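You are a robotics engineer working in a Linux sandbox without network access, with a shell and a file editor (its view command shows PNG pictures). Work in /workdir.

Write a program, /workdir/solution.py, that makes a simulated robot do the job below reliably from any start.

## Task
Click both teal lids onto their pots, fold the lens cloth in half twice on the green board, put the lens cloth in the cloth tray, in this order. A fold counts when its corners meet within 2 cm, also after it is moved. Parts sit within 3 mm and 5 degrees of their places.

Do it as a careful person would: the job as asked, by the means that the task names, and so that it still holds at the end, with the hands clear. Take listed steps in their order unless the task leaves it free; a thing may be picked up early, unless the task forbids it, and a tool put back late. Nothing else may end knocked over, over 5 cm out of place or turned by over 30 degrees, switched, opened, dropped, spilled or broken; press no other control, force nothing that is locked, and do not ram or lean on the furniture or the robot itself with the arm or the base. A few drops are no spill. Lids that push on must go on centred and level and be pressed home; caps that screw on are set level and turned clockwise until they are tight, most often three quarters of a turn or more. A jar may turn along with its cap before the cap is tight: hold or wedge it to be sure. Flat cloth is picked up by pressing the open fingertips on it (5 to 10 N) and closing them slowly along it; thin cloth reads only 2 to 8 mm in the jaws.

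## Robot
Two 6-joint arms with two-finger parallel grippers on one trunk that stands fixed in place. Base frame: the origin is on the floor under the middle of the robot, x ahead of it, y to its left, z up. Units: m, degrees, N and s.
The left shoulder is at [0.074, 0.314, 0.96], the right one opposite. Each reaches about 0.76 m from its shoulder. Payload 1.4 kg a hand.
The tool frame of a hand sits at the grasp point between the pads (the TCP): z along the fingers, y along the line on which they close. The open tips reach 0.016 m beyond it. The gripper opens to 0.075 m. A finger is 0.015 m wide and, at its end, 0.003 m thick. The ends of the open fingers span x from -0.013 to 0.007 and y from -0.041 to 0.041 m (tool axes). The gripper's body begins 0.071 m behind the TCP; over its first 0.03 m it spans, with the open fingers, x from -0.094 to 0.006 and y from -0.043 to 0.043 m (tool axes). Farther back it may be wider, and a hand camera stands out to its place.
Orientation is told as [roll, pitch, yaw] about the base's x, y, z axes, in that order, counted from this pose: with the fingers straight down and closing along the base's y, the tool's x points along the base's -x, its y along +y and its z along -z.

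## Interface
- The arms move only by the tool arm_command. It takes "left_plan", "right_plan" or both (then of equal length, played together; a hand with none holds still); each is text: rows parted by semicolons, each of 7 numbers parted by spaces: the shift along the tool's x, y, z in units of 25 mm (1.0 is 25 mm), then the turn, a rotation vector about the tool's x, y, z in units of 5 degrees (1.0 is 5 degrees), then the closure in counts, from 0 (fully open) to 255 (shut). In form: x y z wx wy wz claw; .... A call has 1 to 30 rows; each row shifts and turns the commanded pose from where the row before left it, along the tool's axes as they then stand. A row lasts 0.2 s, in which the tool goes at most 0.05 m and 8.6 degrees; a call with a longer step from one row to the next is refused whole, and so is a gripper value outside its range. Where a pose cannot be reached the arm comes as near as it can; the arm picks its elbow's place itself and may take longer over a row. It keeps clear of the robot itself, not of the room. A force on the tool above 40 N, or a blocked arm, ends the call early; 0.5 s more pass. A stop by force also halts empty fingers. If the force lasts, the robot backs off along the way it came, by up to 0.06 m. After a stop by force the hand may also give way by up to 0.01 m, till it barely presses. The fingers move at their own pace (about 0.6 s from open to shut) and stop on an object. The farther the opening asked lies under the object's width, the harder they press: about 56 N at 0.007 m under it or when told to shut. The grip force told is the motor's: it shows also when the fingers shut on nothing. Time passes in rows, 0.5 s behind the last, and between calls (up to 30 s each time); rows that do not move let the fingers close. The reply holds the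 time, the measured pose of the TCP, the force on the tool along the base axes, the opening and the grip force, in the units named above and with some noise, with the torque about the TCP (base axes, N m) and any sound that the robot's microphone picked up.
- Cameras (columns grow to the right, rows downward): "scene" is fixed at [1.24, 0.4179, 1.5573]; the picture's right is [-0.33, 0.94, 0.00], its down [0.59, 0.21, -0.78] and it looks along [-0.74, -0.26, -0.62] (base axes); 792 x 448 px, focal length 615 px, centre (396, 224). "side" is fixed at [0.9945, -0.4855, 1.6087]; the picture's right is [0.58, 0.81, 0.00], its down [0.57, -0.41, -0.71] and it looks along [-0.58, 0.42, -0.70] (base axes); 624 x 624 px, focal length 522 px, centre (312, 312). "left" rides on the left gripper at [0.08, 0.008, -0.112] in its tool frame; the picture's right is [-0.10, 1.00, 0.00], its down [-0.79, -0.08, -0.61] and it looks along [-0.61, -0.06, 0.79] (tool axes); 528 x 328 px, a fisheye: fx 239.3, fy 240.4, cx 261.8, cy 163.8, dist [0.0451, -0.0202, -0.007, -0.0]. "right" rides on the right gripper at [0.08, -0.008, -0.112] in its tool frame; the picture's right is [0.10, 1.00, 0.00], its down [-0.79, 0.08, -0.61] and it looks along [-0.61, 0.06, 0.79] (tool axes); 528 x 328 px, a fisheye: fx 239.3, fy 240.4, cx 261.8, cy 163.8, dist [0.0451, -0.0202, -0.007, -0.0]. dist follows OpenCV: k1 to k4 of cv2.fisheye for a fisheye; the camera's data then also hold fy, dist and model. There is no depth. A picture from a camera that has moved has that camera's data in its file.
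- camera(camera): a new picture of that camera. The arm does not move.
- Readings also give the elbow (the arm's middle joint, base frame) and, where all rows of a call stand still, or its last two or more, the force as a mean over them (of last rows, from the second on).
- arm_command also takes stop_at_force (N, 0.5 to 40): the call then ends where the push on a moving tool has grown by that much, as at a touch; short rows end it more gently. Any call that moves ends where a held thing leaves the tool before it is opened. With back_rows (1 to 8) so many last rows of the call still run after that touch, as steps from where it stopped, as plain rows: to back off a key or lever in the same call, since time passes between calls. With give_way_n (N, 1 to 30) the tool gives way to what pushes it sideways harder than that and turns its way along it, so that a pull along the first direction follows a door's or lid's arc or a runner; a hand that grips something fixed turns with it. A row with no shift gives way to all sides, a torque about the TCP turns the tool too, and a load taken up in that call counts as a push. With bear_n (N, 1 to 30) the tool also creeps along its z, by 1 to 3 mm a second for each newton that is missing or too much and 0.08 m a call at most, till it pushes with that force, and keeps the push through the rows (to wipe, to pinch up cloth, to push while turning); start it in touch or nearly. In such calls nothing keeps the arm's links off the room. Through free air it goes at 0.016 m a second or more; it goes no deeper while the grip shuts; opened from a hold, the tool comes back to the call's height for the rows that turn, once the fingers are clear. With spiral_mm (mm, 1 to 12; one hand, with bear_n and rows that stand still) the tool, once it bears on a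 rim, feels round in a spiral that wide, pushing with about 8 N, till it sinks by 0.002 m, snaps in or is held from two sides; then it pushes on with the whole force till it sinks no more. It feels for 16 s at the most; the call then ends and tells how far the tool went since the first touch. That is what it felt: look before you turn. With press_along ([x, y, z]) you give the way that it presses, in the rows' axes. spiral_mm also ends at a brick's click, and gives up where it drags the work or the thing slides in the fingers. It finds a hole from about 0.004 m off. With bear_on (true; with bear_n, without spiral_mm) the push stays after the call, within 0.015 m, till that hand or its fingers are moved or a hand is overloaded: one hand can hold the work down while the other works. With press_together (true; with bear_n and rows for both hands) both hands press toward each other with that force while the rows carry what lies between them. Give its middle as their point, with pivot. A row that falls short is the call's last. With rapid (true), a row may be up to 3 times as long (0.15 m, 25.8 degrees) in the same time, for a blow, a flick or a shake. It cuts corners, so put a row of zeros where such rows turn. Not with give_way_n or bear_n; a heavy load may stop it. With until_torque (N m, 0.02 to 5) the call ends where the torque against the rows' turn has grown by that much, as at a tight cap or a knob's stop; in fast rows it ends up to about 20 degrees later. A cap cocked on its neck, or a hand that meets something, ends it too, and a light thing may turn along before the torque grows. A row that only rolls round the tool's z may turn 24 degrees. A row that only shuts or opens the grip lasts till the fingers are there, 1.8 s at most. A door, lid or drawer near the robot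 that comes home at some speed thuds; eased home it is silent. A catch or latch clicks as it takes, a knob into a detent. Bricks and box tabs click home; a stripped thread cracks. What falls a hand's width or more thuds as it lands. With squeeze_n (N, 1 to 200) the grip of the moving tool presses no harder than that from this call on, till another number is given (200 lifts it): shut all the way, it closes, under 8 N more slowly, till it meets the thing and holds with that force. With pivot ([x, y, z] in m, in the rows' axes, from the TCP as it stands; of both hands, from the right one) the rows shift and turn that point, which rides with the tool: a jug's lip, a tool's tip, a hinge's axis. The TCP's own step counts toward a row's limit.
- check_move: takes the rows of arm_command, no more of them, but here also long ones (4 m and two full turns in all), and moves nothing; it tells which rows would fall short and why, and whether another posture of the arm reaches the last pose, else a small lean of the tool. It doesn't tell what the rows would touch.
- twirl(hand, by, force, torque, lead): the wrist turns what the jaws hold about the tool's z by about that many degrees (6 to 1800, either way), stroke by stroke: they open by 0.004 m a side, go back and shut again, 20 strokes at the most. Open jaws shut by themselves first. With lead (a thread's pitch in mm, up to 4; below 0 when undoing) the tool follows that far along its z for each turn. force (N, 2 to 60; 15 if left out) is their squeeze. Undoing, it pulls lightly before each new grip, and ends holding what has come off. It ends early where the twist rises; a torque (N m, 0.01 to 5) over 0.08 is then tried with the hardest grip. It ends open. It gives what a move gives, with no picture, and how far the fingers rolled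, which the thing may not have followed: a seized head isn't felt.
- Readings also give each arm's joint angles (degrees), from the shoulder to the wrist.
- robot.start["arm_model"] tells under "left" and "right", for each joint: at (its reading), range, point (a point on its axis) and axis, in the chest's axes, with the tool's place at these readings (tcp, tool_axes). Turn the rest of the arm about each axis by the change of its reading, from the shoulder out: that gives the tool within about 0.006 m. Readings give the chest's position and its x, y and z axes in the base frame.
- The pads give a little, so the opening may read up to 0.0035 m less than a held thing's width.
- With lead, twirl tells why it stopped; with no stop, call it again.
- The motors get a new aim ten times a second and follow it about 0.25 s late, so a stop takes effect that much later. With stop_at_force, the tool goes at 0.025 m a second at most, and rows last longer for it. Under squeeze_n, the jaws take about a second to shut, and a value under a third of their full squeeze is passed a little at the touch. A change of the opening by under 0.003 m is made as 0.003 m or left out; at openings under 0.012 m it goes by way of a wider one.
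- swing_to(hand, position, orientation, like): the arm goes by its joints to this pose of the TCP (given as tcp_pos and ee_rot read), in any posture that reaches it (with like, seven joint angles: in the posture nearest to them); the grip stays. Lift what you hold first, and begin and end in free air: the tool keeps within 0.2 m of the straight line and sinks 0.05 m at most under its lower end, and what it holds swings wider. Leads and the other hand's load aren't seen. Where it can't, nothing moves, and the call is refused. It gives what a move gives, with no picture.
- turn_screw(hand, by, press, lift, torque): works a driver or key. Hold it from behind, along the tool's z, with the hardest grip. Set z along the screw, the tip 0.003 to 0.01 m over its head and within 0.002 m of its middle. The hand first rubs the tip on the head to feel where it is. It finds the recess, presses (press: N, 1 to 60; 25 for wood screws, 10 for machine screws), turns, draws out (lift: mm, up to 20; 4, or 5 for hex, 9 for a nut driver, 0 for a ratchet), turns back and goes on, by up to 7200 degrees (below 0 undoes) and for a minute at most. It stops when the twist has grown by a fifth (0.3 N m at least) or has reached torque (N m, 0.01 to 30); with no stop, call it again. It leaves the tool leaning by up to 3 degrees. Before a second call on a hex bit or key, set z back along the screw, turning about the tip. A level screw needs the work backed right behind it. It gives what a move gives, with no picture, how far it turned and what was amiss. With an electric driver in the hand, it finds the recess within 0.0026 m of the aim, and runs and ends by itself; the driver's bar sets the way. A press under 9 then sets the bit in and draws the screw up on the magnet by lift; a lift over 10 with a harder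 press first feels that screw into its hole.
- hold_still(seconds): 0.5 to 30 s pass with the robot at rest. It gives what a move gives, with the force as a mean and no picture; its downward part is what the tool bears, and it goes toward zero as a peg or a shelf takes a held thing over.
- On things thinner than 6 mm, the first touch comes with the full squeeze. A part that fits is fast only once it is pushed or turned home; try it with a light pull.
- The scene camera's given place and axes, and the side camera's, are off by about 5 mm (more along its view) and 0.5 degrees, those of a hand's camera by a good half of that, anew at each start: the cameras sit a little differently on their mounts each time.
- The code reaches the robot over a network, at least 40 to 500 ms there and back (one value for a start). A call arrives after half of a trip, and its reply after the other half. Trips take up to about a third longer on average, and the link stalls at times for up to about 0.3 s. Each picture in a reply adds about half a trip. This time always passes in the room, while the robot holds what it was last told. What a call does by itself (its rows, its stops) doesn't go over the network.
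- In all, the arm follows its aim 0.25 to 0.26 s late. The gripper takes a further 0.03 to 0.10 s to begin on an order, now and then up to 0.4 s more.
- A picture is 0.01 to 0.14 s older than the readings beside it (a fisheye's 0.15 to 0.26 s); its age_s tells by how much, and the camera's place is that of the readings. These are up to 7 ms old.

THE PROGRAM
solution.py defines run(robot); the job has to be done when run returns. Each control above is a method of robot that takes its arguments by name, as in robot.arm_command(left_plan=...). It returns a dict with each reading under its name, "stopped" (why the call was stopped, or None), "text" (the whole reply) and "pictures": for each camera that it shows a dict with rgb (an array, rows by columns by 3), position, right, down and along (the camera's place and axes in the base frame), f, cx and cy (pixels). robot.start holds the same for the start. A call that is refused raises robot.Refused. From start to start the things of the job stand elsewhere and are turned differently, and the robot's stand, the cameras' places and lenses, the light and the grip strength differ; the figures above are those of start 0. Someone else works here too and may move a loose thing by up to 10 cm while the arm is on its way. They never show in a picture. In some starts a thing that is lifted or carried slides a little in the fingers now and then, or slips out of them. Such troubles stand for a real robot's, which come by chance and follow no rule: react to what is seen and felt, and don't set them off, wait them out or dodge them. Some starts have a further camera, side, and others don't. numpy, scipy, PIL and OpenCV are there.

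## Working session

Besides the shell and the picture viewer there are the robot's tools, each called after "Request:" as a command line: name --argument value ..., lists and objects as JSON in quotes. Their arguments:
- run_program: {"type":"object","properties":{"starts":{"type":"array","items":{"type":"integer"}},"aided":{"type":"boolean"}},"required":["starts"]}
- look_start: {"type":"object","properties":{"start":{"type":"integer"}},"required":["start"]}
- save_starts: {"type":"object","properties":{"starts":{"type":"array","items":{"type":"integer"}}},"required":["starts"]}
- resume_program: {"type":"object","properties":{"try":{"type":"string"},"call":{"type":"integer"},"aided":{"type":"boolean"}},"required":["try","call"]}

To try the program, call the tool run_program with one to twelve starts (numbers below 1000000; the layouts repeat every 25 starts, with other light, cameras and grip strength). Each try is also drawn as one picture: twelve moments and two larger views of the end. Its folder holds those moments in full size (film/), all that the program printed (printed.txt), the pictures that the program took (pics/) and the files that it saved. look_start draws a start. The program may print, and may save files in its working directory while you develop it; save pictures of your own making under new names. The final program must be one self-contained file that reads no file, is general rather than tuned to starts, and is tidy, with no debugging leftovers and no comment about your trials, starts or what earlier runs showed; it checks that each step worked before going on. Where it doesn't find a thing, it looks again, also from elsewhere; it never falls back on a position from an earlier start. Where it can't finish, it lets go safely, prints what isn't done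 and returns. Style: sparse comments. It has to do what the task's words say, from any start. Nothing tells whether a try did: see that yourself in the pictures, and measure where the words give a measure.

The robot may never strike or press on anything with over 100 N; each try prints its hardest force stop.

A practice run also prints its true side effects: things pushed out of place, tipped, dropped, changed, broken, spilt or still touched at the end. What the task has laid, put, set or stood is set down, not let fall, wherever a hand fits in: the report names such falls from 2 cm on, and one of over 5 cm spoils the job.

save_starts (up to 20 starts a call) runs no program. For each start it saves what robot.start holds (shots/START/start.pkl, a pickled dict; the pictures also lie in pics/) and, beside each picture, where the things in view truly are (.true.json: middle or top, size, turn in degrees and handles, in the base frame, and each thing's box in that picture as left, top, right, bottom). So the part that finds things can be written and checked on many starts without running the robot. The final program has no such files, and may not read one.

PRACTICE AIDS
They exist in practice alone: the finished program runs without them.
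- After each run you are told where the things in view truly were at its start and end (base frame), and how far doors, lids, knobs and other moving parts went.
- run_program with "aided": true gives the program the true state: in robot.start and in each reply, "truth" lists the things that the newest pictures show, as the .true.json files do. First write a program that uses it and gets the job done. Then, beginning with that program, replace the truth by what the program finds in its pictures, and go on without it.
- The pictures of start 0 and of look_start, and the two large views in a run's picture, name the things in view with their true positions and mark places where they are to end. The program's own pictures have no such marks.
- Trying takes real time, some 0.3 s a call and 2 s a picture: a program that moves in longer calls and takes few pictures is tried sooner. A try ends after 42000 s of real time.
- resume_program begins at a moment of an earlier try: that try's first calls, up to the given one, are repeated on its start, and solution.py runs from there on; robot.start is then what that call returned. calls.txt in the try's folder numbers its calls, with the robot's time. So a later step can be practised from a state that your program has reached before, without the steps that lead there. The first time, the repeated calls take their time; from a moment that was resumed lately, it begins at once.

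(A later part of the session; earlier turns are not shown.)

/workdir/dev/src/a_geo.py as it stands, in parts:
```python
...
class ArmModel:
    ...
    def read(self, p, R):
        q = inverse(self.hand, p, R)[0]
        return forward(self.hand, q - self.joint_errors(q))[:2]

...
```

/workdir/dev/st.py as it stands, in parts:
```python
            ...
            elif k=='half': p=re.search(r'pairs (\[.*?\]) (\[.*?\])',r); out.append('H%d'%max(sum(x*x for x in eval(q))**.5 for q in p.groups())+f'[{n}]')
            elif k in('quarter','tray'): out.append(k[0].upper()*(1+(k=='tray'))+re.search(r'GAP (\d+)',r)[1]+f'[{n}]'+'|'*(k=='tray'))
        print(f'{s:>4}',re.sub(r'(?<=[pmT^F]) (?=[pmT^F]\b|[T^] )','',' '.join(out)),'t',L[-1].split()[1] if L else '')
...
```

```bash
cd /workdir/dev; cat src/f_cloth.py
```

```text
# ---------------------------------------------------------------- handling the cloth

class Slip(Trouble):
    """The cloth is not held or does not lie as meant; another try may do better."""


def leaning(hand, p, yaw, tilt=0.0):
    """Pose with the fingertips at p and about that yaw and tilt, leaning outward no more than reach asks."""
    out = heading(hand, p)
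    R = aim(np.clip(wrap(yaw - out), -100, 100), tilt)
    poses = [with_tip_at(p, rot_z(out) @ rot_y(-lean) @ R) for lean in np.r_[0:100:2.5, 0:-40:-2.5]]
    return max(poses, key=lambda pose: min(leeway(hand, *pose), 4))


def touching(p, R):
    """Pose in which the lowest edge of the fingers' ends lies at p."""
    return p - R @ (TIP + vec(min(0.01, -R[2, 0] * 0.07), 0, 0)), R


def rolled(p, yaw, roll, tilt):
    """Pose of the right hand with the fingers leaning left of that yaw by roll, and forward as far as reach asks."""
    turn = rot_exp(np.radians(roll) * at(toward(yaw), 0))
    return max((with_tip_at(p, turn @ aim(yaw, t)) for t in np.arange(tilt, 60, 2.5)),
               key=lambda pose: min(leeway("right", *pose), 4))


def upright(p, way, lean):
    """Pose of the left hand with the jaws closing along that bearing, turned and leaning along it as reach asks."""
    poses = [(with_tip_at(p, rot_z(way + turn) @ rot_y(-lean - more) @ aim(-90, -12)), turn + more)
             for turn in range(0, 41, 5) for more in range(0, 61, 3)]
    return max(poses, key=lambda pose: 100 * min(leeway("left", *pose[0]), 4) - pose[1])[0]


def least_tilt(hand, xy, yaw, least=0.0):
    for tilt in np.arange(least, 41, 2.5):
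        if all(leeway(hand, *touching(at(xy, z), aim(yaw, tilt))) > 1 for z in (TABLE_Z, BOARD_Z + 0.03)):
            return tilt
    return np.inf


def level_grip(hand, xy, ridges, turn=0.0):
    """Place, yaw and tilt for level jaws that pinch up a ridge along one of these bearings and can then turn."""
    out = heading(hand, xy)
    yaws = np.add.outer(ridges, np.arange(-180, 180, 7.5))
    costs = (2 * np.abs(wrap(yaws - np.c_[ridges], 180)) + np.maximum(np.abs(wrap(yaws + turn - out)) - 90, 0)
             + np.abs(wrap(yaws - out)) / 20 + 5 * np.c_[:len(ridges)])
    for yaw in yaws.ravel()[np.argsort(costs.ravel())]:
        if least_tilt(hand, xy, yaw) < 45:
            return xy, wrap(yaw), least_tilt(hand, xy, yaw)
    raise Slip("the cloth is out of reach")


class Handling:
    """Pinches, carries and lays the cloth. A hand's pull is the bearing along which the cloth leaves it."""

    def __init__(self, arms, board, pots=()):
        self.arms, self.board, self.pots = arms, board, pots
        self.attempt, self.chance = 0, np.random.default_rng(0)
        self.held = {}  # For each hand that holds, its yaw less its pull.
        self.shape = None

    def see(self, hand=None, near=None):
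        """The outline in the scene camera's picture, and in one that a free hand takes from above."""
        arms = self.arms
        maps = [cloth_map(arms.look("scene"), self.board)]
        if hand:
            arms.swing({hand: overhead(arms, hand, at(Shape(maps).middle if near is None else near, BOARD_Z), 0.3)})
            maps.append(cloth_map(arms.look(hand), self.board))
        self.shape = Shape(maps)
        return self.shape

    def see_again(self, hand):
        return Shape([cloth_map(self.arms.look(hand), self.board)], self.shape)

    def spot(self, x, y, height):
        return at(self.board.place((x, y)), BOARD_Z + height)

    def holds(self, hand):
        return self.arms.width(hand) > 0.0005

    def check(self, stopped=None):
        if stopped or not all(self.holds(hand) for hand in self.held):
            raise Slip(stopped or "the cloth is not in the fingers")

    def toe(self, hand):
        p, R = self.arms.pose(hand)
        return p + R @ (TIP + vec(0.01, 0, 0))

    def shut(self, hands, force):
        """Press the open fingertips on the cloth and close them slowly."""
        arms = self.arms
        for rows in (5, 1, 1):
            arms.press({hand: -force * UP for hand in hands}, pace=2)
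            if not arms.grip({hand: 0.0 for hand in hands}, rows, squeeze_n=200):
                break
            arms.opening.update({hand: arms.width(hand) for hand in hands})
        arms.relax(*hands)

    def footing(self, shape, xy, yaw, width, margin):
        """The nearest place where both open fingertips come down on cloth and on one level, if there is one."""
        steps = np.mgrid[-8:9, -8:9].reshape(2, -1).T * 0.004
        for step in steps[np.argsort(norm(steps))]:
            toes = xy + step + np.outer((-1, 1), toward(yaw + 90)) * (width / 2 - 0.003)
            beyond = self.board.beyond(toes)
            if shape.depth(toes).min() > margin and (beyond.max() < -0.005 or beyond.min() > 0.008):
                return xy + step
        return None

    def pinch(self, grips, marks, pulls, width=0.04):
        """grips hold for each hand the place, yaw and tilt of its jaws, and marks the corner that the place goes by."""
        arms, places = self.arms, {}

        def above(rise):
            return {hand: touching(at(places[hand], self.board.height(places[hand]) + rise), aim(yaw, tilt))
                    for hand, (_, yaw, tilt) in grips.items()}

        for force, margin in ((7, 0.002), (10, 0.006), (13, 0.012)):
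            self.check(arms.swing({hand: (*leaning(hand, at(xy, BOARD_Z + 0.08), yaw, tilt), width)
                                   for hand, (xy, yaw, tilt) in grips.items()}))
            for hand, (xy, yaw, _) in grips.items():
                shape = self.see_again(hand)
                shift = min((tip.place - marks[hand] for tip in shape.tips()), key=norm, default=np.ones(2))
                places[hand] = self.footing(shape, xy + shift * (norm(shift) < 0.03), yaw, width, margin)
                if places[hand] is None:
                    raise Slip("the cloth is not where it was")
            self.check(arms.move({hand: [pose] for hand, pose in above(0.018).items()}, step=0.03, rest=1))
            arms.settle(above(0.015), 0.0015, 2)
            arms.move({hand: [pose] for hand, pose in above(0.003).items()}, step=0.008)
            self.shut(grips, force)
            offs = {h: mm(arms.pose(h)[0] - above(0)[h][0]) for h in grips}  # DEBUG
            arms.move({hand: [pose] for hand, pose in above(0.025).items()}, step=0.012, rest=1)
            for h in grips: log(self, 'pinch', h[0], 'yaw', round(grips[h][1]), 'tilt', grips[h][2], 'shift', mm(places[h] - grips[h][0]), 'off', offs[h], 'w', arms.width(h))  # DEBUG
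            self.held.update({hand: yaw - pulls[hand] for hand, (_, yaw, _) in grips.items() if self.holds(hand)})
            grips = {hand: grip for hand, grip in grips.items() if hand not in self.held}
            if not grips:
                return
        raise Slip("the cloth would not be pinched up")

    def pull(self, hand):
        return bearing(self.arms.aimed(hand)[1][:, 1]) - 90 - self.held[hand]

    def pose(self, hand, p, pull):
        return leaning(hand, p, pull + self.held[hand])

    def carry(self, paths, step=0.03, rest=0):
        """paths hold for each hand a list of the fingertips' places and pulls."""
        self.check(self.arms.move({hand: [self.pose(hand, *point) for point in path] for hand, path in paths.items()},
                                  step=step, rest=rest))

    def let_go(self, *hands, back=(0, 0), width=0.03):
        """Open, draw the fingers back and up out of the cloth, and park."""
        arms = self.arms
        arms.grip({hand: width for hand in hands}, 3)
        arms.move({hand: [(*self.pose(hand, arms.tip(hand) + at(back, rise), self.pull(hand)), opening)
                          for rise, opening in ((0.015, width), (0.04, 0.045), (0.08, 0.045))]
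                   for hand in hands}, step=0.025)
        for hand in hands:
            del self.held[hand]
        arms.park(*hands)

    def set_down(self):
        """Lower whatever is still held onto the bench, and clear the hands."""
        arms = self.arms
        self.held = {hand: 0.0 for hand in HANDS if arms.opening[hand] == 0 and self.holds(hand)}
        for hand in HANDS:
            if hand not in self.held:
                p, R = arms.aimed(hand)
                arms.go(hand, (p, R, 0.03), (at(p, max(p[2], 0.87)), R))
                arms.park(hand)
        if len(self.held) == 1:
            hand, = self.held
            if arms.tip(hand)[2] > BOARD_Z + 0.06:
                arms.go(hand, *(self.pose(hand, p, self.pull(hand)) for p in (
                    at(arms.tip(hand), 1.15), self.spot(-0.04, 0.1, 0.36), self.spot(-0.08, -0.08, 0.03))), step=0.03)
        if self.held:
            arms.move({hand: [self.pose(hand, at(arms.tip(hand), BOARD_Z + 0.012), self.pull(hand))]
                       for hand in self.held}, step=0.02)
            self.let_go(*self.held)

    def lay(self, length, end, span, aside=0.0):
        """Lift the cloth taut between hands that far apart, and trail it toward the robot till they are at that depth."""
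        left, right = self.arms.tip("left"), self.arms.tip("right")
        middle, way, yaw = (left + right) / 2, bearing(left - right), self.board.yaw + 90
        height = length + 0.03
        far = min(end + 1.3 * height, 0.17)

        def taut(path):
            return {hand: [(p + sense * at(toward(line), 0) * span / 2, line + 90 + 90 * sense) for p, line in path]
                    for hand, sense in (("left", 1), ("right", -1))}

        self.carry(taut([(middle + 0.25 * length * UP, way), (middle + 0.75 * length * UP, way + 0.3 * wrap(yaw - way)),
                         (self.spot((far + end) / 2, aside, height + 0.01), yaw), (self.spot(far, aside, height), yaw)]), rest=3)
        note(self, 'hung', 'span', mm(span), mm(self.span()), np.round(self.arms.force('left') - self.arms.force('right')))  # DEBUG
        self.carry(taut([(self.spot(far + (end - far) * t, aside, height + (0.01 - height) * t), yaw)
                         for t in (0.25, 0.5, 0.75, 1)]), rest=1)

    def span(self):
        return norm(self.arms.tip("left") - self.arms.tip("right"))

    def at_edge(self, x, out, z, opening, tilt):
        """Pose of the right hand, rolled to the left, with its lower fingertip that far out from the board's right edge."""
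        p = at(self.board.place((x, -BOARD_HALF[1] - out)), TABLE_Z + z)
        R = rolled(p, self.board.yaw, 45, tilt)[1]
        return (*touching(p + R[:, 1] * np.sign(R[2, 1]) * opening / 2, R), opening)

    def take_faces(self, x, width, tilt):
        """Bring one finger under what juts over the board's right edge, and close the other on top of it."""
        arms, hand = self.arms, "right"

        def pose(out, z, opening=width):
            return self.at_edge(x, out, z, opening, tilt)

        self.check(arms.swing({hand: pose(0.04, 0.09)}) or arms.go(hand, pose(0.04, 0.02), rest=1))
        arms.settle({hand: pose(0.04, 0.015)}, 0.001, 2)
        arms.go(hand, pose(0.04, 0.003), step=0.006)
        arms.press({hand: -2 * UP})
        z = (arms.pose(hand)[0] - pose(0.04, 0)[0])[2] + 0.001
        arms.relax(hand)
        arms.go(hand, pose(0.04, z), pose(0.001, z), step=0.008, rest=1)
        arms.settle({hand: pose(0, z)}, 0.001, 2)
        off = mm(arms.pose(hand)[0] - pose(0, z)[0]); arms.look(hand)  # DEBUG
        arms.go(hand, pose(0, z + 0.013), pose(-0.004, z + 0.016, 0.6 * width), pose(-0.006, z + 0.017, 0.012),
                pose(-0.006, z + 0.017, 0), step=0.005, rest=3)
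        arms.grip({hand: 0.0}, squeeze_n=200)
        log(self, 'faces z', mm(z), off, 'w', arms.width(hand)); arms.look(hand)  # DEBUG
        if not self.holds(hand):
            raise Slip("the fingers did not get under the cloth")
        self.held[hand] = 0.0

    def slip_out(self, hand):
        """Open a flat grip and draw the fingers back along themselves."""
        self.arms.grip({hand: 0.012}, 3)
        del self.held[hand]
        p, R = self.arms.aimed(hand)
        self.arms.go(hand, (p - 0.03 * R[:, 2], R), step=0.01)


class Cloth(Handling):
    """Spreads the cloth, folds it twice and lays it in the tray; what goes wrong is begun anew."""

    CREASE_X, OVERHANG = 0.375, 0.011
    low = 0.0

    def run(self, tries=12):
        for self.attempt in range(tries):
            try:
                self.spread()
                self.halve()
                self.quarter()
                self.put_away()
                return
            except Slip as slip:
                note(self, 'SLIP', slip)  # DEBUG
                self.set_down()
                if self.arms.robot.t > LIMIT: return  # DEBUG
        raise Trouble("the cloth would not fold neatly")

    # ------------------------------------------------------------ spreading

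    def pinch_corner(self, hand, tip, sides, pull, later):
        """A ridge along one of its edges leaves a corner smooth."""
        grip = level_grip(hand, tip.place + 0.033 * tip.inward, [bearing(tip.inward) + 45 * s for s in sides], later - pull)
        self.pinch({hand: grip}, {hand: tip.place}, {hand: pull})

    def trail(self):
        """Hang the cloth from the right hand and draw it over the board, till a square corner trails within reach."""
        arms, depth, way, length = self.arms, -0.065, self.board.yaw + 90, 0.43
        first = np.clip(0.14 - 0.5 * self.board.centre[1], 0.14, 0.23)
        for turn in (0, -45, -90, 25):
            here, yaw = arms.tip("right"), self.pull("right") + self.held["right"]
            start = self.spot(depth, first, length + 0.06)
            self.check(arms.go("right", *(leaning("right", at(here + (start - here) * t, z), yaw)
                                          for t, z in ((0, 0.88), (0.15, 1.05), (0.4, start[2]))), step=0.03))
            yaw = np.clip(wrap(way + self.held["right"] + turn), -45, 70)
            self.check(arms.swing({"right": leaning("right", start, yaw)}, rest=3))
            path = [self.spot(depth, first - y * (length + 0.05), 0.02 + z * length)
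                    for y, z in ((0, 1), (0.15, 0.88), (0.4, 0.7), (0.6, 0.48), (0.8, 0.25), (1, 0))]
            self.check(arms.go("right", *(leaning("right", p, yaw) for p in path), step=0.03, rest=1))
            tip = self.see("left", self.board.place((depth, first - 0.15))).farthest(way)
            note(self, 'trail', tipinfo(self, tip, 'right'))  # DEBUG
            x, length_out = self.board.local(tip.place)[0], norm(tip.place - arms.tip("right")[:2])
            reached = x > -0.15 and least_tilt("left", tip.place + 0.033 * tip.inward, bearing(tip.inward) + 45) < 34
            if reached and length_out > 0.32 and 62 < tip.angle < 112 and min(tip.runs) > 0.03:
                self.held["right"] = yaw - way
                return tip
            arms.park("left")
            if length_out < 0.27:
                break
            depth = np.clip(depth - 0.5 * (x + 0.07), -0.13, 0.0)
        raise Slip("no corner came out")

    def first_tip(self, hand):
        """A square corner near the robot, if there is one; a new try may begin elsewhere."""
        def cost(tip):
            place = tip.place + 0.033 * tip.inward
            return (norm(tip.place) + max(abs(tip.angle - 90) - 15, 0) / 100 + self.chance.uniform(0, 0.2) * bool(self.attempt)
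                    + 10 * max(-0.16 - self.board.local(place)[0], 0) * bool(self.attempt)
                    + 10 * max(norm(place - BASE[hand][:2]) - 0.58, 0) + sum(norm(place - pot) < 0.08 for pot in self.pots))

        return min(self.see(hand).tips() + [self.shape.farthest(180)], key=cost)

    def fetch(self):
        """Bring the cloth back from the left side of the bench."""
        tip = self.first_tip("left")
        note(self, 'fetch', tipinfo(self, tip))  # DEBUG
        self.pinch_corner("left", tip, [-1, 1], bearing(tip.inward), bearing(tip.inward))
        self.set_down()

    def far_corners(self, least):
        corners = [self.shape.farthest(self.board.yaw + sense * 45) for sense in (1, -1)]
        square = all(abs(tip.angle - 90) < 20 for tip in corners) and self.shape.area > least * SIDE ** 2
        note(self, 'flat', 'area', round(self.shape.area / SIDE ** 2, 2), 'across', mm(norm(corners[0].place - corners[1].place)), *[tipinfo(self, t) for t in corners])  # DEBUG
        return corners if square and abs(norm(corners[0].place - corners[1].place) - SIDE) < 0.016 else None

    def spread(self):
        """Each hanging brings out a further corner, till the hands hold two that are neighbours."""
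        arms = self.arms
        if self.board.local(self.see().middle)[1] > 0.15:
            self.fetch()
        tip = self.first_tip("right")
        note(self, 'first', tipinfo(self, tip))  # DEBUG
        self.pinch_corner("right", tip, [-1, 1], bearing(tip.inward), 90)
        tip = self.trail()
        self.pinch_corner("left", tip, [1], bearing(tip.inward), -90)
        aside = np.clip(-0.09 - self.board.centre[1], -0.07, -0.01)
        self.lay(0.21, -0.16, np.clip(0.37, self.span() + 0.01, self.span() + 0.06), aside)
        self.let_go("right")
        tip = self.see().farthest(self.board.yaw)
        note(self, 'triangle', tipinfo(self, tip, 'left'))  # DEBUG
        self.pinch_corner("right", tip, [-1, 1], bearing(tip.inward) - 45, 90)
        self.held["left"] -= 45
        for _ in range(2):
            self.lay(0.29, -0.18, np.clip(0.285, self.span() + 0.005, self.span() + 0.035))
            self.see()
            if self.far_corners(0.6):
                break
        self.let_go(*HANDS)

    # ------------------------------------------------------------ folding

    def halve(self):
        """Hang the flat cloth from the middles of its sides and lay it down doubled."""
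        shape, corners, middles = self.see(), self.far_corners(0.72), {}
        if not corners:
            raise Slip("the cloth did not spread flat")
        corners = dict(zip(HANDS, corners))
        for (hand, tip), sense in zip(corners.items(), (1, -1)):
            rim = [shape.along(tip.index, sense * length) for length in np.arange(0.1, 0.3, TOP.cell)]
            middles[hand] = min(rim, key=lambda p: abs(norm(p - tip.place) - SIDE / 2))
        line = middles["left"] - middles["right"]
        way = bearing(line)
        self.pinch({hand: level_grip(hand, middles[hand] - sense * 0.023 * unit(line), [way], self.board.yaw + 90 - way)
                    for hand, sense in zip(HANDS, (1, -1))}, {hand: tip.place for hand, tip in corners.items()},
                   {"left": way + 180, "right": way}, 0.045)
        span, depth = self.span() + 0.008, max(self.CREASE_X - self.board.centre[0], -0.14)
        aside = SIDE / 2 - BOARD_HALF[1] - self.OVERHANG
        for _ in range(3):
            self.lay(0.14, depth, span, aside)
            box = Box(self.see().rim, self.board.yaw)
            excess = SIDE / 2 - BOARD_HALF[1] - self.board.local(box.centre)[1] - self.OVERHANG
            note(self, 'layed', 'excess', mm(excess), boxinfo(self, box))  # DEBUG
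            if abs(excess) < 0.003:
                break
            aside += np.clip(excess, -0.015, 0.015)
        self.let_go(*HANDS, back=-0.04 * toward(self.board.yaw), width=0.018)

    def jutting(self, box):
        """Depth of the middle of a box's right end, and how far that juts over the board's edge."""
        x, y = self.board.local(box.place((0, -box.half[1])))
        return x, -y - BOARD_HALF[1]

    def quarter(self):
        """Take the doubled cloth's right end, draw it out till its middle juts over the edge, and turn it back."""
        arms, hand, board = self.arms, "right", self.board
        box = Box(self.see(hand).rim, board.yaw)
        x, jut = self.jutting(box)
        note(self, 'half', boxinfo(self, box), 'jut', mm(jut))  # DEBUG
        if np.abs(2 * box.half - (SIDE / 2, SIDE)).max() > 0.018 or box.ragged > 0.012:
            raise Slip("the first fold is uneven")
        self.take_faces(x, 0.03, 5)
        half, (aside, reach) = box.half[1], box.local(arms.tip(hand)) * (1, -1)
        end, tip = box.place((0, half)), at(arms.tip(hand), BOARD_Z + 0.02)
        for spare in (0.015, 0):
            draw = board.local(end)[1] + BOARD_HALF[1] + self.OVERHANG + 0.002 - SIDE / 2 - spare
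            tip = tip - max(draw, 0) * at(toward(board.yaw + 90), 0)
            self.check(arms.go(hand, rolled(tip, board.yaw, 45, 5), step=0.02, rest=1))
            arms.settle({hand: rolled(tip, board.yaw, 45, 5)}, 0.002, 1)
            rim = self.see().rim
            box = Box(rim[board.local(rim)[:, 1] > 0.02 - BOARD_HALF[1]], board.yaw)
            end = box.place((0, box.half[1]))
            log(self, 'drawn', mm(board.local(end)), round(box.yaw - board.yaw), mm(2 * box.half[0]), mm(box.ragged))  # DEBUG
        fold = Board(end - half * toward(box.yaw + 90), box.yaw)
        path = [rolled(at(fold.place((aside, y * reach)), BOARD_Z + z * reach), box.yaw, roll, 0) for y, z, roll in (
            (-0.85, 0.25, 45), (-0.62, 0.52, 35), (-0.35, 0.82, 20), (0, 0.98, 0),
            (0.35, 0.9, -8), (0.58, 0.55, -15), (0.84, 0.27, -30), (1, 0.13, -45))]
        self.check(arms.go(hand, *path, step=0.02, rest=1))
        note(self, 'laid', 'off', mm(fold.local(arms.tip(hand)) - (aside, reach)), 'reach', mm(reach))  # DEBUG
        self.slip_out(hand)
        arms.go(hand, (*rolled(arms.tip(hand) + 0.07 * UP, box.yaw, -20, 10), 0.04), step=0.02)
        arms.park(hand)

    # ------------------------------------------------------------ putting away

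    def hand_over(self):
        """The left hand takes the hanging cloth by its open side, and both hands turn that side upward."""
        arms = self.arms

        def grips(part, back=0.0):
            middle, axes = vec(0.39, -0.15, 0.9) + part * vec(0, 0.23, 0.03), rot_z(85 + 7 * part) @ rot_y(-60 * part)
            return {hand: with_tip_at(middle + axes @ (place - back * R[:, 2]), axes @ R) for hand, place, R in (
                ("left", vec(0.06, 0, -self.low), aim(180, 78)), ("right", vec(0, 0, 0.062), aim(0, 20)))}

        self.check(arms.go("right", grips(0)["right"], step=0.03, rest=2))
        arms.settle({"right": grips(0)["right"]}, 0.002)
        self.check(arms.swing({"left": (*grips(0, 0.13)["left"], FULL_WIDTH)}))
        for back in (0.07, 0):
            self.check(arms.go("left", grips(0, back)["left"], step=0.02, rest=1))
            arms.settle({"left": grips(0, back)["left"]}, 0.002)
        note(self, 'hang', cams=['left'])  # DEBUG
        arms.grip({"left": 0.0}, 5, squeeze_n=200)
        self.held["left"] = 0.0
        self.check()
        arms.look('left')  # DEBUG
        turn = [grips(part, -0.004) for part in np.linspace(0.2, 1, 5)]
        self.check(arms.move({hand: [step[hand] for step in turn] for hand in HANDS}, step=0.025, rest=1))
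        arms.grip({"right": 0.025}, 2)
        del self.held["right"]
        self.check(arms.go("right", grips(1, 0.07)["right"], step=0.02))
        arms.park("right")

    def lay_in(self, tray):
        """Trail the hanging cloth outward into the tray; with upright fingers its corners do not droop."""
        arms, hand = self.arms, "left"

        def pose(x, height, lean):
            return upright(at(tray.place((x, 0)), tray.floor + height), tray.yaw, lean)

        self.check(arms.go(hand, upright(arms.tip(hand) + 0.01 * UP, 0, 25), step=0.02))
        for leg in ([(-0.08, 0.23, 25), (-0.12, 0.16, 20)], [(-0.09, 0.135, 20), (0, 0.06, 0)], [(0.055, 0.028, 0)]):
            self.check(arms.go(hand, *(pose(*point) for point in leg), step=0.025, rest=1))
            arms.settle({hand: pose(*leg[-1])}, 0.003, 2)
            note(self, 'hang')  # DEBUG
        arms.go(hand, pose(0.06, 0.016, 0), step=0.01, rest=1)
        note(self, 'laid', mm(tray.local(arms.tip(hand))), cams=[hand])  # DEBUG
        p, R = arms.aimed(hand)
        arms.follow({hand: [(p + at(toward(tray.yaw), 0) * w / 2, R, w) for w in (0.01, 0.02, 0.03, 0.04, 0.05)]})
        del self.held[hand]
        p, R = arms.aimed(hand)
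        arms.go(hand, (p + 0.03 * UP, R), upright(arms.tip(hand) + 0.1 * UP, tray.yaw, 10), step=0.015)

    def put_away(self):
        arms, board = self.arms, self.board
        tray = search(arms, "left", LEFT_PLACES[::-1], find_tray, "the cloth tray")
        arms.swing({"left": upright(at(tray.centre, 0.93), tray.yaw, 10)})  # DEBUG
        near = find_tray(arms.look("left")); T = vec(*arms.robot.truth['cloth tray'][0]['centre'][:2]); log(self, 'tray by scene', mm(tray.centre - T), 'by hand', near and mm(near.centre - T))  # DEBUG
        arms.park("left")
        box = Box(self.see("right").rim, board.yaw)
        x, jut = self.jutting(box)
        note(self, 'quarter', boxinfo(self, box), 'jut', mm(jut))  # DEBUG
        if np.abs(2 * box.half - SIDE / 2).max() > 0.018 or box.ragged > 0.01:
            raise Slip("the second fold is uneven")
        self.take_faces(x, 0.045, 20)
        here, inward = arms.tip("right"), at(toward(board.yaw + 90), 0)
        self.check(arms.go("right", *(rolled(here + z * UP + y * inward, board.yaw, roll, 20) for y, z, roll in (
            (0, 0.03, 40), (0.02, 0.09, 25), (0.06, 0.16, 10), (0.07, 0.19, 0))), step=0.025))
        self.hand_over()
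        self.lay_in(tray)
        arms.park("left")
        box = Box(self.see("left").rim, tray.yaw)
        note(self, 'tray', boxinfo(self, box), 'in tray', mm(tray.local(box.centre)), 'truly', mm(tray.local(cloth_truth(arms.robot)['centre'])))  # DEBUG
        arms.park("left")
```

```bash
cd /workdir/dev; python3 - <<'E'
s=open('st.py').read()
s=s.replace("elif k in('quarter','tray'): out","elif k in('quarter','tray') and 'GAP' in r: out")
open('st.py','w').write(s)
E
python3 st.py - 130; cat src/dbg.py
```

```text
   0 pTp^mpFFFpp l l H23[104] Q22[141] TT247[194]| t t350
   2 pTp^pFFF X[65]did not spread flat| mpT X[106]no corner came out| pTTT X[152]no corner came out| t t316
   3 pTp^mpFFpp l H6[96] Q11[132] TT74[182]| t t335
   4 pTTTp^pFFpp l l H10[103] Q12[140] TT91[191]| t t341
   7 pTp^pFFF X[67]did not spread flat| pT X[96]no corner came out| pTTp^pFFF X[173]did not spread flat| t t339
  10 pTTTp^mpFFF X[92]did not spread flat| pTTTT X[144]no corner came out| t t316
  12 pTp^pFFpp l l H4[90] Q38[128] TT36[180]| t t322
  15 pTp^pFFFpp l l H8[91] Q29[128] TT252[178]| t t304
  17 pTTTT X[49]no corner came out| pTTTT X[103]no corner came out| t t290
  20 pTp^pFFpp l H5[83] Q16[120] TT136[174]| t t285
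  21 mpTp^pFFpp l l H9[101] Q27[138] TT41[192]| t t342
  23 mmpTp^pFFF X[86]did not spread flat| pTp^pFF X[149]did not spread flat| t t283

import json as _json, pickle as _pickle, os as _os
LIMIT=520
class Spy:
    """Development only: logs calls, keeps the truth and the pictures."""
    def __init__(s,robot):
        s.r=robot; s.start=robot.start; s.Refused=robot.Refused; s.n=0; s.f=open('log.jsonl','w'); s.g=open('notes.txt','w'); s.truth={}; s.keep(robot.start); s.t=robot.start.get('time',0); s.p=open('pics.pkl','wb')
    def keep(s,r):
        new={}
        for t in r.get('truth') or []:
            if 'centre' in t: new.setdefault(t['name'],[]).append(t)
        s.truth.update(new)
    def say(s,*a): print(f'[{s.n}] t{round(s.t)}',*a,file=s.g,flush=True)
    def __getattr__(s,name):
        def f(**k):
            r=getattr(s.r,name)(**k); s.n+=1; s.keep(r); s.t=r.get('time',s.t)
            d={a:b for a,b in r.items() if a not in('pictures','text','truth')}; d['n']=s.n; d['call']=name
            d['args']={a:(b if not a.endswith('_plan') else b.count(';')+1) for a,b in k.items()}
            d['truth']=[t for n in('lens cloth','teal lid','lens pad holder','green board','cloth tray') for t in s.truth.get(n,[])]
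            s.f.write(_json.dumps(d,default=lambda o:np.asarray(o).tolist())+'\n'); s.f.flush()
            return r
        return f
    def lids(s): return [(mm(l['centre']),l['tilt']) for l in s.truth.get('teal lid',[])]
_look=Arms.look
def _keeping(arms,name):
    v=_look(arms,name); spy=arms.robot; d=dict(v.__dict__); d['rgb']=cv2.imencode('.jpg',v.rgb[...,::-1],[cv2.IMWRITE_JPEG_QUALITY,97,cv2.IMWRITE_JPEG_SAMPLING_FACTOR,cv2.IMWRITE_JPEG_SAMPLING_FACTOR_444])[1]
    _pickle.dump((spy.n,name,d),spy.p); spy.p.flush(); return v
Arms.look=_keeping
def mm(v): return np.round(np.asarray(v)*1000).astype(int).tolist()
def cloth_truth(spy): return (spy.truth.get('lens cloth') or [None])[0]
def say_hand(arms,h,t=''):
    r=arms.reply; arms.robot.say(t,h,'tip',mm(arms.tip(h)),'F',r.get(h+'_mean force',r[h+'_force']),'w',r[h+'_width'],r['stopped'] or '')
def log(cl,*a): cl.arms.robot.say('  ',*a)
def tipinfo(cl,tip,hand=None):
    c=cloth_truth(cl.arms.robot); s=f'tip{mm(cl.board.local(tip.place))} a{round(tip.angle)} runs{mm(tip.runs)}'
    if c: d=norm(true_corners(cl)[:,:2]-cl.board.local(tip.place)); s+=f' c{d.argmin()}:{mm(d.min())}'
    return s+(f' dist{mm(norm(tip.place-cl.arms.tip(hand)[:2]))}' if hand else '')
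def boxinfo(cl,b): return f'box{mm(2*b.half)} at{mm(cl.board.local(b.centre))} yaw{b.yaw-cl.board.yaw:.0f} rag{mm(b.ragged)} wx{mm([b.span(0,k) for k in(.6,-.6)])} wy{mm([b.span(1,k) for k in(.6,-.6)])}'
def true_corners(cl):
    spy=cl.arms.robot; P=np.array(cloth_truth(spy)['own_corners']); t=(spy.truth.get('green board') or [None])[0]; B=Board(t['centre'][:2],cl.board.yaw) if t else cl.board
    return np.c_[B.local(P),P[:,2]-BOARD_Z]
def note(cl,t,*more,cams=('scene',)):
    a=cl.arms; spy=a.robot
    if t in('hung','hang','laid','primed','SLIP','straddle','scoop'):
        for c in cams: a.look(c)
    c=cloth_truth(spy); x=''
    if c:
        P=true_corners(cl); k=np.argsort(P[:,1]); x=f"{mm(P[:,:2])}"
        if t in('half','layed'): x=f'pairs {mm(P[k[2]]-P[k[3]])} {mm(P[k[0]]-P[k[1]])} span {mm(P[k[2:],1].mean()-P[k[:2],1].mean())}'
        if t in('quarter','tray','hang','laid','scoop'): Q=P[getattr(cl,'order',[0,1,2,3])]; x=f'GAP {mm(norm(P[:,None]-P[None]).max())} rel {mm((Q-Q.mean(0))[:,:3 if t=="hang" else 2])}'.replace(' ','').replace('GAP','GAP ').replace('rel',' rel')
        x+=f" open {c['lies_open']} top {mm(c['top_z']-BOARD_Z)}"
    spy.say(t,*more,x,*[f'{h[0]}:w{a.width(h)}' for h in cl.held])
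def closeups(cl,b):
    a=cl.arms; K=at(b.place(b.half*(1,-1)),BOARD_Z)
    try: a.swing({'left':(*overhead(a,'left',K,.18),.075)}); a.look('left'); log(cl,'closeup')
    except Trouble: pass
def save_cal(arms,board,key):
    _os.makedirs('/workdir/dev/cal',exist_ok=True)
    _pickle.dump(({h:(m.errors,m.mount) for h,m in arms.models.items()},arms.fixed_poses,board.centre,board.yaw),open(f'/workdir/dev/cal/{key}.pkl','wb'))
def run_key(): return _os.path.basename(_os.getcwd()).split('start')[1].split('_')[0]
def load_cal(robot):
    sh=_pickle.load(open(f'/workdir/shots/{run_key()}/start.pkl','rb'))
    keep=robot.start; robot.start=sh; arms=Arms(robot); robot.start=keep
    if 'left_tcp_pos' not in keep: keep=robot.hold_still(seconds=0.5)
    arms.reply=keep; arms.asked={h:arms.reading(h) for h in HANDS}; arms.opening={h:(0.0 if keep[h+'_finger_force']>3 else min(FULL_WIDTH,arms.width(h))) for h in HANDS}
    m,arms.fixed_poses,c,y=_pickle.load(open(f'/workdir/dev/cal/{run_key()}.pkl','rb'))
    for h in HANDS: arms.models[h].errors,arms.models[h].mount=m[h]
    return arms,Board(c,y)
def begin(robot):
    spy=Spy(robot)
    if _os.path.exists(f'/workdir/dev/cal/{run_key()}.pkl'):
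        arms,board=load_cal(spy)
        if spy.start.get('time',1)==0: arms.park(*HANDS)
    else:
        arms=Arms(spy); board=rough_board(arms.look('scene')); arms.park(*HANDS); board,ok=calibrate(arms,board); spy.say('calibrated',ok); save_cal(arms,board,run_key())
    _pickle.dump((board.centre,board.yaw),open('board.pkl','wb'))
    return arms,board
def guarded(f):
    import traceback
    try: f()
    except Exception: open('notes.txt','a').write('[0] t0 CRASH '+traceback.format_exc()[-600:].replace('\n',' | ')+'\n')
```

```bash
cd /workdir/dev; cat src/b_robot.py; cat src/d_see.py
```

```text
# ---------------------------------------------------------------- the robot

class Arms:
    """Moves the hands through true poses and takes pictures with corrected cameras."""

    def __init__(self, robot):
        self.robot = robot
        self.reply = robot.start
        self.models = {hand: ArmModel(hand, robot.start) for hand in HANDS}
        self.fixed = [name for name in robot.start["pictures"] if name not in HANDS]
        self.fixed_poses = {}
        self.asked = {hand: self.reading(hand) for hand in HANDS}
        self.opening = {hand: FULL_WIDTH if self.width(hand) > 0.07 else 0.0 for hand in HANDS}
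        self.push = {hand: np.zeros(3) for hand in HANDS}
        self.heard = ""

    def reading(self, hand):
        turn = Rotation.from_euler("xyz", self.reply[hand + "_ee_rot"], degrees=True).as_matrix()
        return np.array(self.reply[hand + "_tcp_pos"], float), turn @ DOWN

    def pose(self, hand):
        return self.models[hand].true(*self.reading(hand))

    def aimed(self, hand):
        return self.models[hand].true(*self.asked[hand])

    def tip(self, hand):
        p, R = self.pose(hand)
        return p + R @ TIP

    def width(self, hand):
        return self.reply[hand + "_width"]

    def force(self, hand):
        return np.array(self.reply.get(hand + "_mean force", self.reply[hand + "_force"]), float)

    def correct(self, name, view):
        if name in HANDS:
            view.tool = self.models[name].true_tool(*view.told)
            view.p, view.R = self.models[name].true_camera(*view.told)
        elif name in self.fixed_poses:
            view.p, view.R = self.fixed_poses[name]
        return view

    def look(self, name):
        if name in HANDS:
            # A picture is older than the readings beside it, so the soft arm has to come to rest first.
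            self.reply = self.robot.hold_still(seconds=0.7)
        return self.correct(name, View(self.robot.camera(camera=name)["pictures"][name]))

    def send(self, rows, **options):
        plans = {hand + "_plan": ";".join(
            " ".join(f"{v:.4f}" for v in np.r_[shift / 0.025, np.degrees(turn) / 5])
            + f" {round(255 * (1 - opening / FULL_WIDTH))}" for shift, turn, opening in steps)
            for hand, steps in rows.items()}
        self.reply = self.robot.arm_command(**plans, **options)
        self.heard += str(self.reply.get("heard", ""))
        short = [f"out of reach in {why}" for key, why in self.reply.items() if "out of reach" in key]
        stopped = self.reply["stopped"] or (short[0] if short else None)
        for hand, steps in rows.items():
            self.opening[hand] = steps[-1][2]
            if stopped:
                self.asked[hand], self.push[hand] = self.reading(hand), np.zeros(3)
        return stopped

    def follow(self, paths, skips=4, **options):
        """Play lists of (position, axes, opening), one row each; returns why it stopped, if it did."""
        now, steps = {hand: self.asked[hand] for hand in paths}, []
        for row in zip(*paths.values()):
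            ends = {hand: self.models[hand].read(*goal[:2]) for hand, goal in zip(paths, row)}
            count = max(rows_needed(now[hand], ends[hand], 0.049, 8.4) for hand in paths)
            steps += [{hand: (*between(now[hand], ends[hand], i / count), goal[2]) for hand, goal in zip(paths, row)}
                      for i in range(1, count + 1)]
            now = ends
        now = dict(self.asked)
        for first in range(0, len(steps), 30):
            rows = {hand: [] for hand in paths}
            for step in steps[first:first + 30]:
                for hand, (P, Q, opening) in step.items():
                    p, R = now[hand]
                    rows[hand].append((R.T @ (P - p), rot_log(R.T @ Q), opening))
                    now[hand] = P, Q
            stopped = self.send(rows, **options)
            if stopped: self.robot.say('STOP', stopped[:90], [self.width(h) for h in paths])  # DEBUG
            if not stopped:
                continue
            # The way goes on past a pose out of reach, and after a loose fold has dropped out of the jaws.
            short = stopped.startswith("out of reach")
            if short or "left the tool" in stopped and all(self.width(hand) > 0.0005 for hand in paths):
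                row = int(re.search(r"\d+", stopped)[0])
                rest = steps[first + (row + 2 if short else max(row - 1, 1)):] or steps[-1:] * (row + first < len(steps))
                if rest and skips:
                    return self.follow({hand: [(*self.models[hand].true(*step[hand][:2]), step[hand][2]) for step in rest]
                                        for hand in paths}, skips - 1, **options)
                if all(norm(steps[-1][hand][0] - self.reading(hand)[0]) < 0.015 for hand in paths):
                    return None
            return stopped
        for hand in paths:
            # The commanded pose is not told, so its estimate is drawn toward the readings.
            off = norm(now[hand][0] - self.reading(hand)[0]) + 1e-6
            self.asked[hand] = between(now[hand], self.reading(hand), max(0.25, 1 - 0.003 / off))
        return None

    def move(self, goals, step=0.04, turn=7.5, rest=0, **options):
        """Straight legs through goals, which hold for each hand a list of (position, axes[, opening])."""
        paths = {hand: [] for hand in goals}
        now = {hand: (*self.aimed(hand), self.opening[hand]) for hand in goals}
        for leg in zip(*goals.values()):
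            count = max(rows_needed(now[hand], goal, step, turn) for hand, goal in zip(goals, leg))
            for hand, goal in zip(goals, leg):
                opening = goal[2] if len(goal) > 2 else now[hand][2]
                paths[hand] += [(*between(now[hand], goal, i / count), opening) for i in range(1, count + 1)]
                now[hand] = (goal[0], goal[1], opening)
        return self.follow({hand: path + path[-1:] * rest for hand, path in paths.items()}, **options)

    def go(self, hand, *goals, **options):
        return self.move({hand: goals}, **options)

    def settle(self, goals, within=0.001, tries=3):
        """Make up for what the soft joints leave the hands short of their poses."""
        for _ in range(tries):
            rows = {}
            for hand, goal in goals.items():
                (p, R), (P, Q) = self.reading(hand), self.models[hand].read(*goal[:2])
                shift, turn = R.T @ (P - p), rot_log(R.T @ Q)
                if within < norm(shift) < 0.03:
                    rows[hand] = [(0.85 * shift, 0.6 * turn.clip(-0.05, 0.05), self.opening[hand])]
            if not rows or self.send(rows):
                break
        for hand in goals:
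            self.asked[hand] = self.reading(hand)

    def grip(self, openings, rows=1, **options):
        """Change the openings evenly over so many rows, with the arms still."""
        still = np.zeros(3)
        return self.send({hand: [(still, still, w) for w in np.linspace(self.opening[hand], width, rows + 1)[1:]]
                          for hand, width in openings.items()}, **options)

    def press(self, forces, pace=1.5, rest=1):
        """Change the force with which fingertips push on what they touch, by pace newtons a row."""
        forces = {hand: np.zeros(3) + force for hand, force in forces.items()}
        count = min(28, 1 + int(max(norm(force - self.push[hand]) for hand, force in forces.items()) / pace))
        rows = {}
        for hand, force in forces.items():
            ramp = list(np.linspace(self.push[hand], force, count + 1)) + [force] * rest
            poses = [pushing(hand, *self.asked[hand], f) for f in ramp]
            rows[hand] = [(R.T @ (P - p), rot_log(R.T @ Q), self.opening[hand])
                          for (p, R), (P, Q) in zip(poses, poses[1:])]
            self.push[hand] = force
        return self.send(rows)

    def relax(self, *hands):
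        self.press({hand: 0 for hand in hands}, pace=4, rest=0)
        self.asked.update({hand: self.reading(hand) for hand in hands})

    def swing(self, goals, rest=0):
        """Go to poses along straight lines in the joints, which keeps within their ranges."""
        joints = {hand: (inverse(hand, *self.aimed(hand))[0], inverse(hand, *goal[:2])[0])
                  for hand, goal in goals.items()}

        def sweep(count):
            return {hand: [forward(hand, a + (b - a) * t)[:2] for t in np.linspace(0, 1, count + 1)]
                    for hand, (a, b) in joints.items()}

        paths = sweep(max(rows_needed(a, b, 0.045 / 8, 7.8 / 8)
                          for path in sweep(8).values() for a, b in zip(path, path[1:])))
        openings = {hand: goal[2] if len(goal) > 2 else self.opening[hand] for hand, goal in goals.items()}
        return self.follow({hand: [(*pose, openings[hand]) for pose in path[1:] + path[-1:] * rest]
                            for hand, path in paths.items()})

    def park(self, *hands):
        """Draw hands back beside the trunk, out of the cameras' way."""
        self.swing({hand: forward(hand, vec(25 if hand == "left" else -25, -22, 118, 58, 0, 0))[:2] for hand in hands})


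# ---------------------------------------------------------------- the board and calibration

BENCH = Plan((0.2, -0.8), (0.9, 0.85), 0.003)


class Board:
    half = BOARD_HALF

    def __init__(self, centre, yaw):
        self.centre, self.yaw = np.asarray(centre, float), yaw

    def local(self, xy):
        return (np.asarray(xy)[..., :2] - self.centre) @ rot_z(self.yaw)[:2, :2]

    def place(self, local):
        return self.centre + np.asarray(local) @ rot_z(self.yaw)[:2, :2].T

    def beyond(self, xy):
        return (np.abs(self.local(xy)) - self.half).max(-1)

    def height(self, xy):
        return np.where(self.beyond(xy) < 0, BOARD_Z, TABLE_Z)

    def misfit(self, p, rays):
        """Angles by which rays from p miss the board's edge."""
        steep = np.maximum(-rays[:, 2], 0.05)
        reach = (p[2] - BOARD_Z) / steep
        return self.beyond(p + rays * reach[:, None]) / reach * np.sqrt(steep)


def rough_board(view):
    image, seen = BENCH.draw(view, view.smooth(), BOARD_Z)
    for part in blobs(opened((hues(image)[0] > 0.09) & seen, 4), 0.06 / BENCH.cell ** 2):
        centre, size, angle = cv2.minAreaRect(outline(part))
        if np.all(np.abs(np.array(size) * BENCH.cell - 0.35) < 0.06):
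            return Board(BENCH.place(centre), wrap(angle, 90))
    return None


def board_edge(view, board):
    """Rays, in the camera's axes, to where the board's green top meets the wood."""
    image = view.smooth()
    grid = np.indices(image.shape[:2])[::-1].transpose(1, 2, 0)
    near = board.beyond(view.on_level(grid, BOARD_Z)) < 0.08
    parts = blobs(opened((hues(image)[0] > 0.08) & near, 1), 500)
    if not parts:
        return np.zeros((0, 3))
    points, inner, outer = edge_points(view, parts[0], image[..., 1] - image[..., 0])
    return view.own_rays(points[(hues(inner)[0] > 0.1) & (hues(outer)[0] < -0.09)][::3])


def calibrate(arms, board):
    """Fit the arms' and cameras' errors, and the board's place, to pictures of the board's edge."""
    postures = ((8, 25, 80, 62, -16, -55), (4, 12, 105, 35, -12, -65), (0, 40, 62, 62, 0, 0),
                (-4, 22, 96, 35, 5, 68), (-12, 8, 95, 54, 21, 50), (0, 16, 88, 62, -4, 0))
    shots = []
    for hand in ("right", "left"):
        mirror = vec(1, 1, 1, 1, 1, 1) if hand == "right" else vec(-1, 1, 1, 1, -1, -1)
        for posture in postures:
            q = mirror * posture + vec(heading(hand, board.centre), 0, 0, 0, 0, 0)
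            arms.swing({hand: forward(hand, q)[:2]}, rest=2)
            shots.append((hand, arms.look(hand)))
        arms.park(hand)
    fixed = [(name, arms.look(name)) for name in arms.fixed]
    edges = [board_edge(view, board) for _, view in shots + fixed]

    def unpack(x):
        for k, hand in enumerate(HANDS):
            arms.models[hand].errors = ArmModel.USUAL + ArmModel.SPREAD * x[3 + 15 * k:18 + 15 * k]
        for k, (name, view) in enumerate(fixed):
            shift, turn = x[33 + 6 * k:39 + 6 * k].reshape(2, 3)
            arms.fixed_poses[name] = (view.told[0] + view.told[1] @ (shift * vec(0.005, 0.005, 0.01)),
                                      rot_exp(np.radians(0.5 * turn)) @ view.told[1])
        return Board(board.centre + 0.02 * x[:2], board.yaw + 3 * x[2])

    def misfits(x):
        fitted = unpack(x)
        views = [arms.correct(name, view) for name, view in shots + fixed]
        return [fitted.misfit(view.p, rays @ view.R.T) * view.focal[0] for view, rays in zip(views, edges)]

    def cost(x, scale):
        pixels = np.concatenate(misfits(x))
        return np.r_[0.35 * np.sign(pixels) * scale * np.sqrt(np.log1p((pixels / scale) ** 2)), x]

    x = np.zeros(33 + 6 * len(fixed))
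    for scale in (12, 3, 1.2):
        x = least_squares(cost, x, args=(scale,), max_nfev=12, ftol=1e-3).x
    good = [len(m) > 30 and np.mean(np.abs(m) < 3) > 0.6 for m in misfits(x)]
    return unpack(x), all(sum(g for g, (name, _) in zip(good, shots) if name == hand) >= 5 for hand in HANDS)


# ---------------------------------------------------------------- seeing the cloth

SIDE = 0.32
TOP = Plan((0.2, -0.76), (0.86, 0.76), 0.002)


def cloth_map(view, board):
    """Cells of TOP that a picture shows as cloth, and those that it shows as bare board or wood."""
    beyond = board.beyond(TOP.xy)
    image, seen = TOP.draw(view, view.smooth(0.6), board.height(TOP.xy) + 0.002)
    r, g, b = image.transpose(2, 0, 1)
    tint = np.dstack([r - (g + b) / 2, 0.866 * (g - b)]) / (image.max(-1) + 8)[..., None]
    hue, strength = np.degrees(np.arctan2(tint[..., 1], tint[..., 0])), norm(tint)
    glare = r > 244
    warm = seen & (hue > 20) & (hue < 66) & (strength > 0.2)

    def usual(cells, otherwise):
        return np.median(tint[cells], 0) if cells.sum() > 200 else otherwise

    def off(colour, palest, deepest):
        share = np.clip(tint @ colour / (colour @ colour), palest, deepest)
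        return norm(tint - share[..., None] * colour)

    def blueness(t):
        return (1 - t[..., 0] - t[..., 1] / 1.732) / (1.01 - t[..., 0] + t[..., 1] / 1.732)

    wood = usual(warm & (beyond > 0.01) & (strength < np.quantile(strength[warm], 0.97)) & (
        np.abs(board.local(TOP.xy)[..., 0]) < 0.3), 0.38 * toward(36))
    yellow = usual(opened(warm & (hue > bearing(wood) + 4) & (strength > norm(wood) + 0.1), 2),
                   0.58 * toward(bearing(wood) + 11))
    from_cloth, from_wood = off(yellow, 0.55, 1.4), off(wood, 0.1, 1.7)
    on_board = (hue > 20) & (hue < 72) & (strength > 0.17)
    on_wood = (from_cloth < 0.09) & np.where(glare, blueness(tint) < blueness(0.6 * yellow + 0.4 * wood), from_cloth < from_wood)
    cloth = seen & np.where(beyond < -0.005, on_board, on_wood)
    cloth &= r > 0.4 * np.quantile(r[warm], 0.8)
    green = (hue > 80) & (strength > 0.1) & (beyond < 0.005) & (g > 40)
    return cloth, seen & ~cloth & (green | (from_wood < 0.06) & (r > 60) & (strength > 0.12) & (beyond > -0.005))


class Shape:
    """The cloth's outline from above; what any picture shows as bare is left out, and what none shows is as before."""

    def __init__(self, maps, before=None):
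        cloth, bare = (np.any(parts, 0) for parts in zip(*maps))
        if before is not None:
            cloth |= before.mask
        parts = blobs(opened(ndimage.binary_fill_holes(closed(opened(cloth & ~bare, 2), 2)), 2), 0.004 / TOP.cell ** 2)
        if not parts:
            raise Trouble("the cloth could not be found")
        self.mask = parts[0]
        self.area = self.mask.sum() * TOP.cell ** 2
        self.middle = TOP.xy[self.mask].mean(0)
        points = ndimage.gaussian_filter1d(TOP.place(outline(self.mask)), 1.2, axis=0, mode="wrap")[::-1]
        run = np.r_[0, np.cumsum(norm(np.diff(points, axis=0)))]
        self.rim = np.c_[tuple(np.interp(np.arange(0, run[-1], TOP.cell), run, points[:, k]) for k in (0, 1))]

    def depth(self, xy):
        """How far within the outline these places lie."""
        contour = self.rim.astype(np.float32)
        return np.array([cv2.pointPolygonTest(contour, tuple(map(float, p)), True) for p in np.reshape(xy, (-1, 2))])

    def along(self, index, length):
        return self.rim[int(round(index + length / TOP.cell)) % len(self.rim)]

    def tips(self):
        ahead, behind = (unit(np.roll(self.rim, k, 0) - self.rim) for k in (-12, 12))
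        convex = ahead[:, 0] * behind[:, 1] > ahead[:, 1] * behind[:, 0]
        sharp = np.where(convex, (ahead * behind).sum(1), -1)
        peaks = (sharp == ndimage.maximum_filter1d(sharp, 21, mode="wrap")) & (sharp > -0.7)
        return [Tip(self.rim, i) for i in np.flatnonzero(peaks)]

    def farthest(self, way):
        """The tip that lies farthest along that bearing, or the outline's end where it is blunt."""
        end = Tip(self.rim, np.argmax(self.rim @ toward(way)))
        return max(self.tips() + [end], key=lambda tip: tip.place @ toward(way) - 0.02 * (tip is end))


def fit_line(points):
    """A point of the line through these points, and its direction from the first to the last."""
    middle = points.mean(0)
    way = np.linalg.svd(points - middle, full_matrices=False)[2][0]
    return middle, way * np.sign(way @ (points[-1] - points[0]))


def meeting(a, b):
    return a[0] + a[1] * ((b[0] - a[0]) @ across(b[1])) / (a[1] @ across(b[1]) + 1e-9)


class Tip:
    """A point of the outline, with the ways its two edges leave it and how far they run straight."""

    def __init__(self, rim, index):
        self.index = index
        sides = [rim[(index + sense * np.arange(len(rim) // 2)) % len(rim)] for sense in (1, -1)]
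        lines = [fit_line(side[4:20]) for side in sides]
        self.ways = [line[1] for line in lines]
        self.angle = np.degrees(np.arccos(np.clip(self.ways[0] @ self.ways[1], -1, 1)))
        self.inward = unit(self.ways[0] + self.ways[1])
        self.place = meeting(*lines) if norm(meeting(*lines) - rim[index]) < 0.01 else rim[index]
        self.runs = [TOP.cell * next((k for k in range(8, len(side)) if np.abs(
            (side[3:k] - side[3]) @ across(unit(side[k] - side[3]))).max() > 0.003 + k * TOP.cell / 40), len(side))
            for side in sides]


class Box(Board):
    """The rectangle that fits most of an outline, with its yaw near the given one."""

    def __init__(self, rim, yaw):
        angle = cv2.minAreaRect((rim * 1000).astype(np.float32))[2]
        super().__init__((0, 0), yaw + wrap(angle - yaw, 90))
        low, high = self.local(rim).min(0), self.local(rim).max(0)

        def misses(x):
            self.centre, self.half, self.yaw = x[:2], x[2:4], 300 * x[4]
            return self.beyond(rim)

        guess = np.r_[self.place((low + high) / 2), (high - low) / 2 - 0.003, self.yaw / 300]
        self.ragged = np.quantile(np.abs(misses(least_squares(misses, guess, loss="soft_l1", f_scale=0.001).x)), 0.9)
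        self.rim = self.local(rim)

    def span(self, axis, part):
        """Size along an axis, measured that part of the way out along the other."""
        near = self.rim[np.abs(self.rim[:, 1 - axis] - part * self.half[1 - axis]) < 0.02, axis]
        return np.median(near[near > 0]) - np.median(near[near < 0]) if (near > 0).any() and (near < 0).any() else 0.0
```

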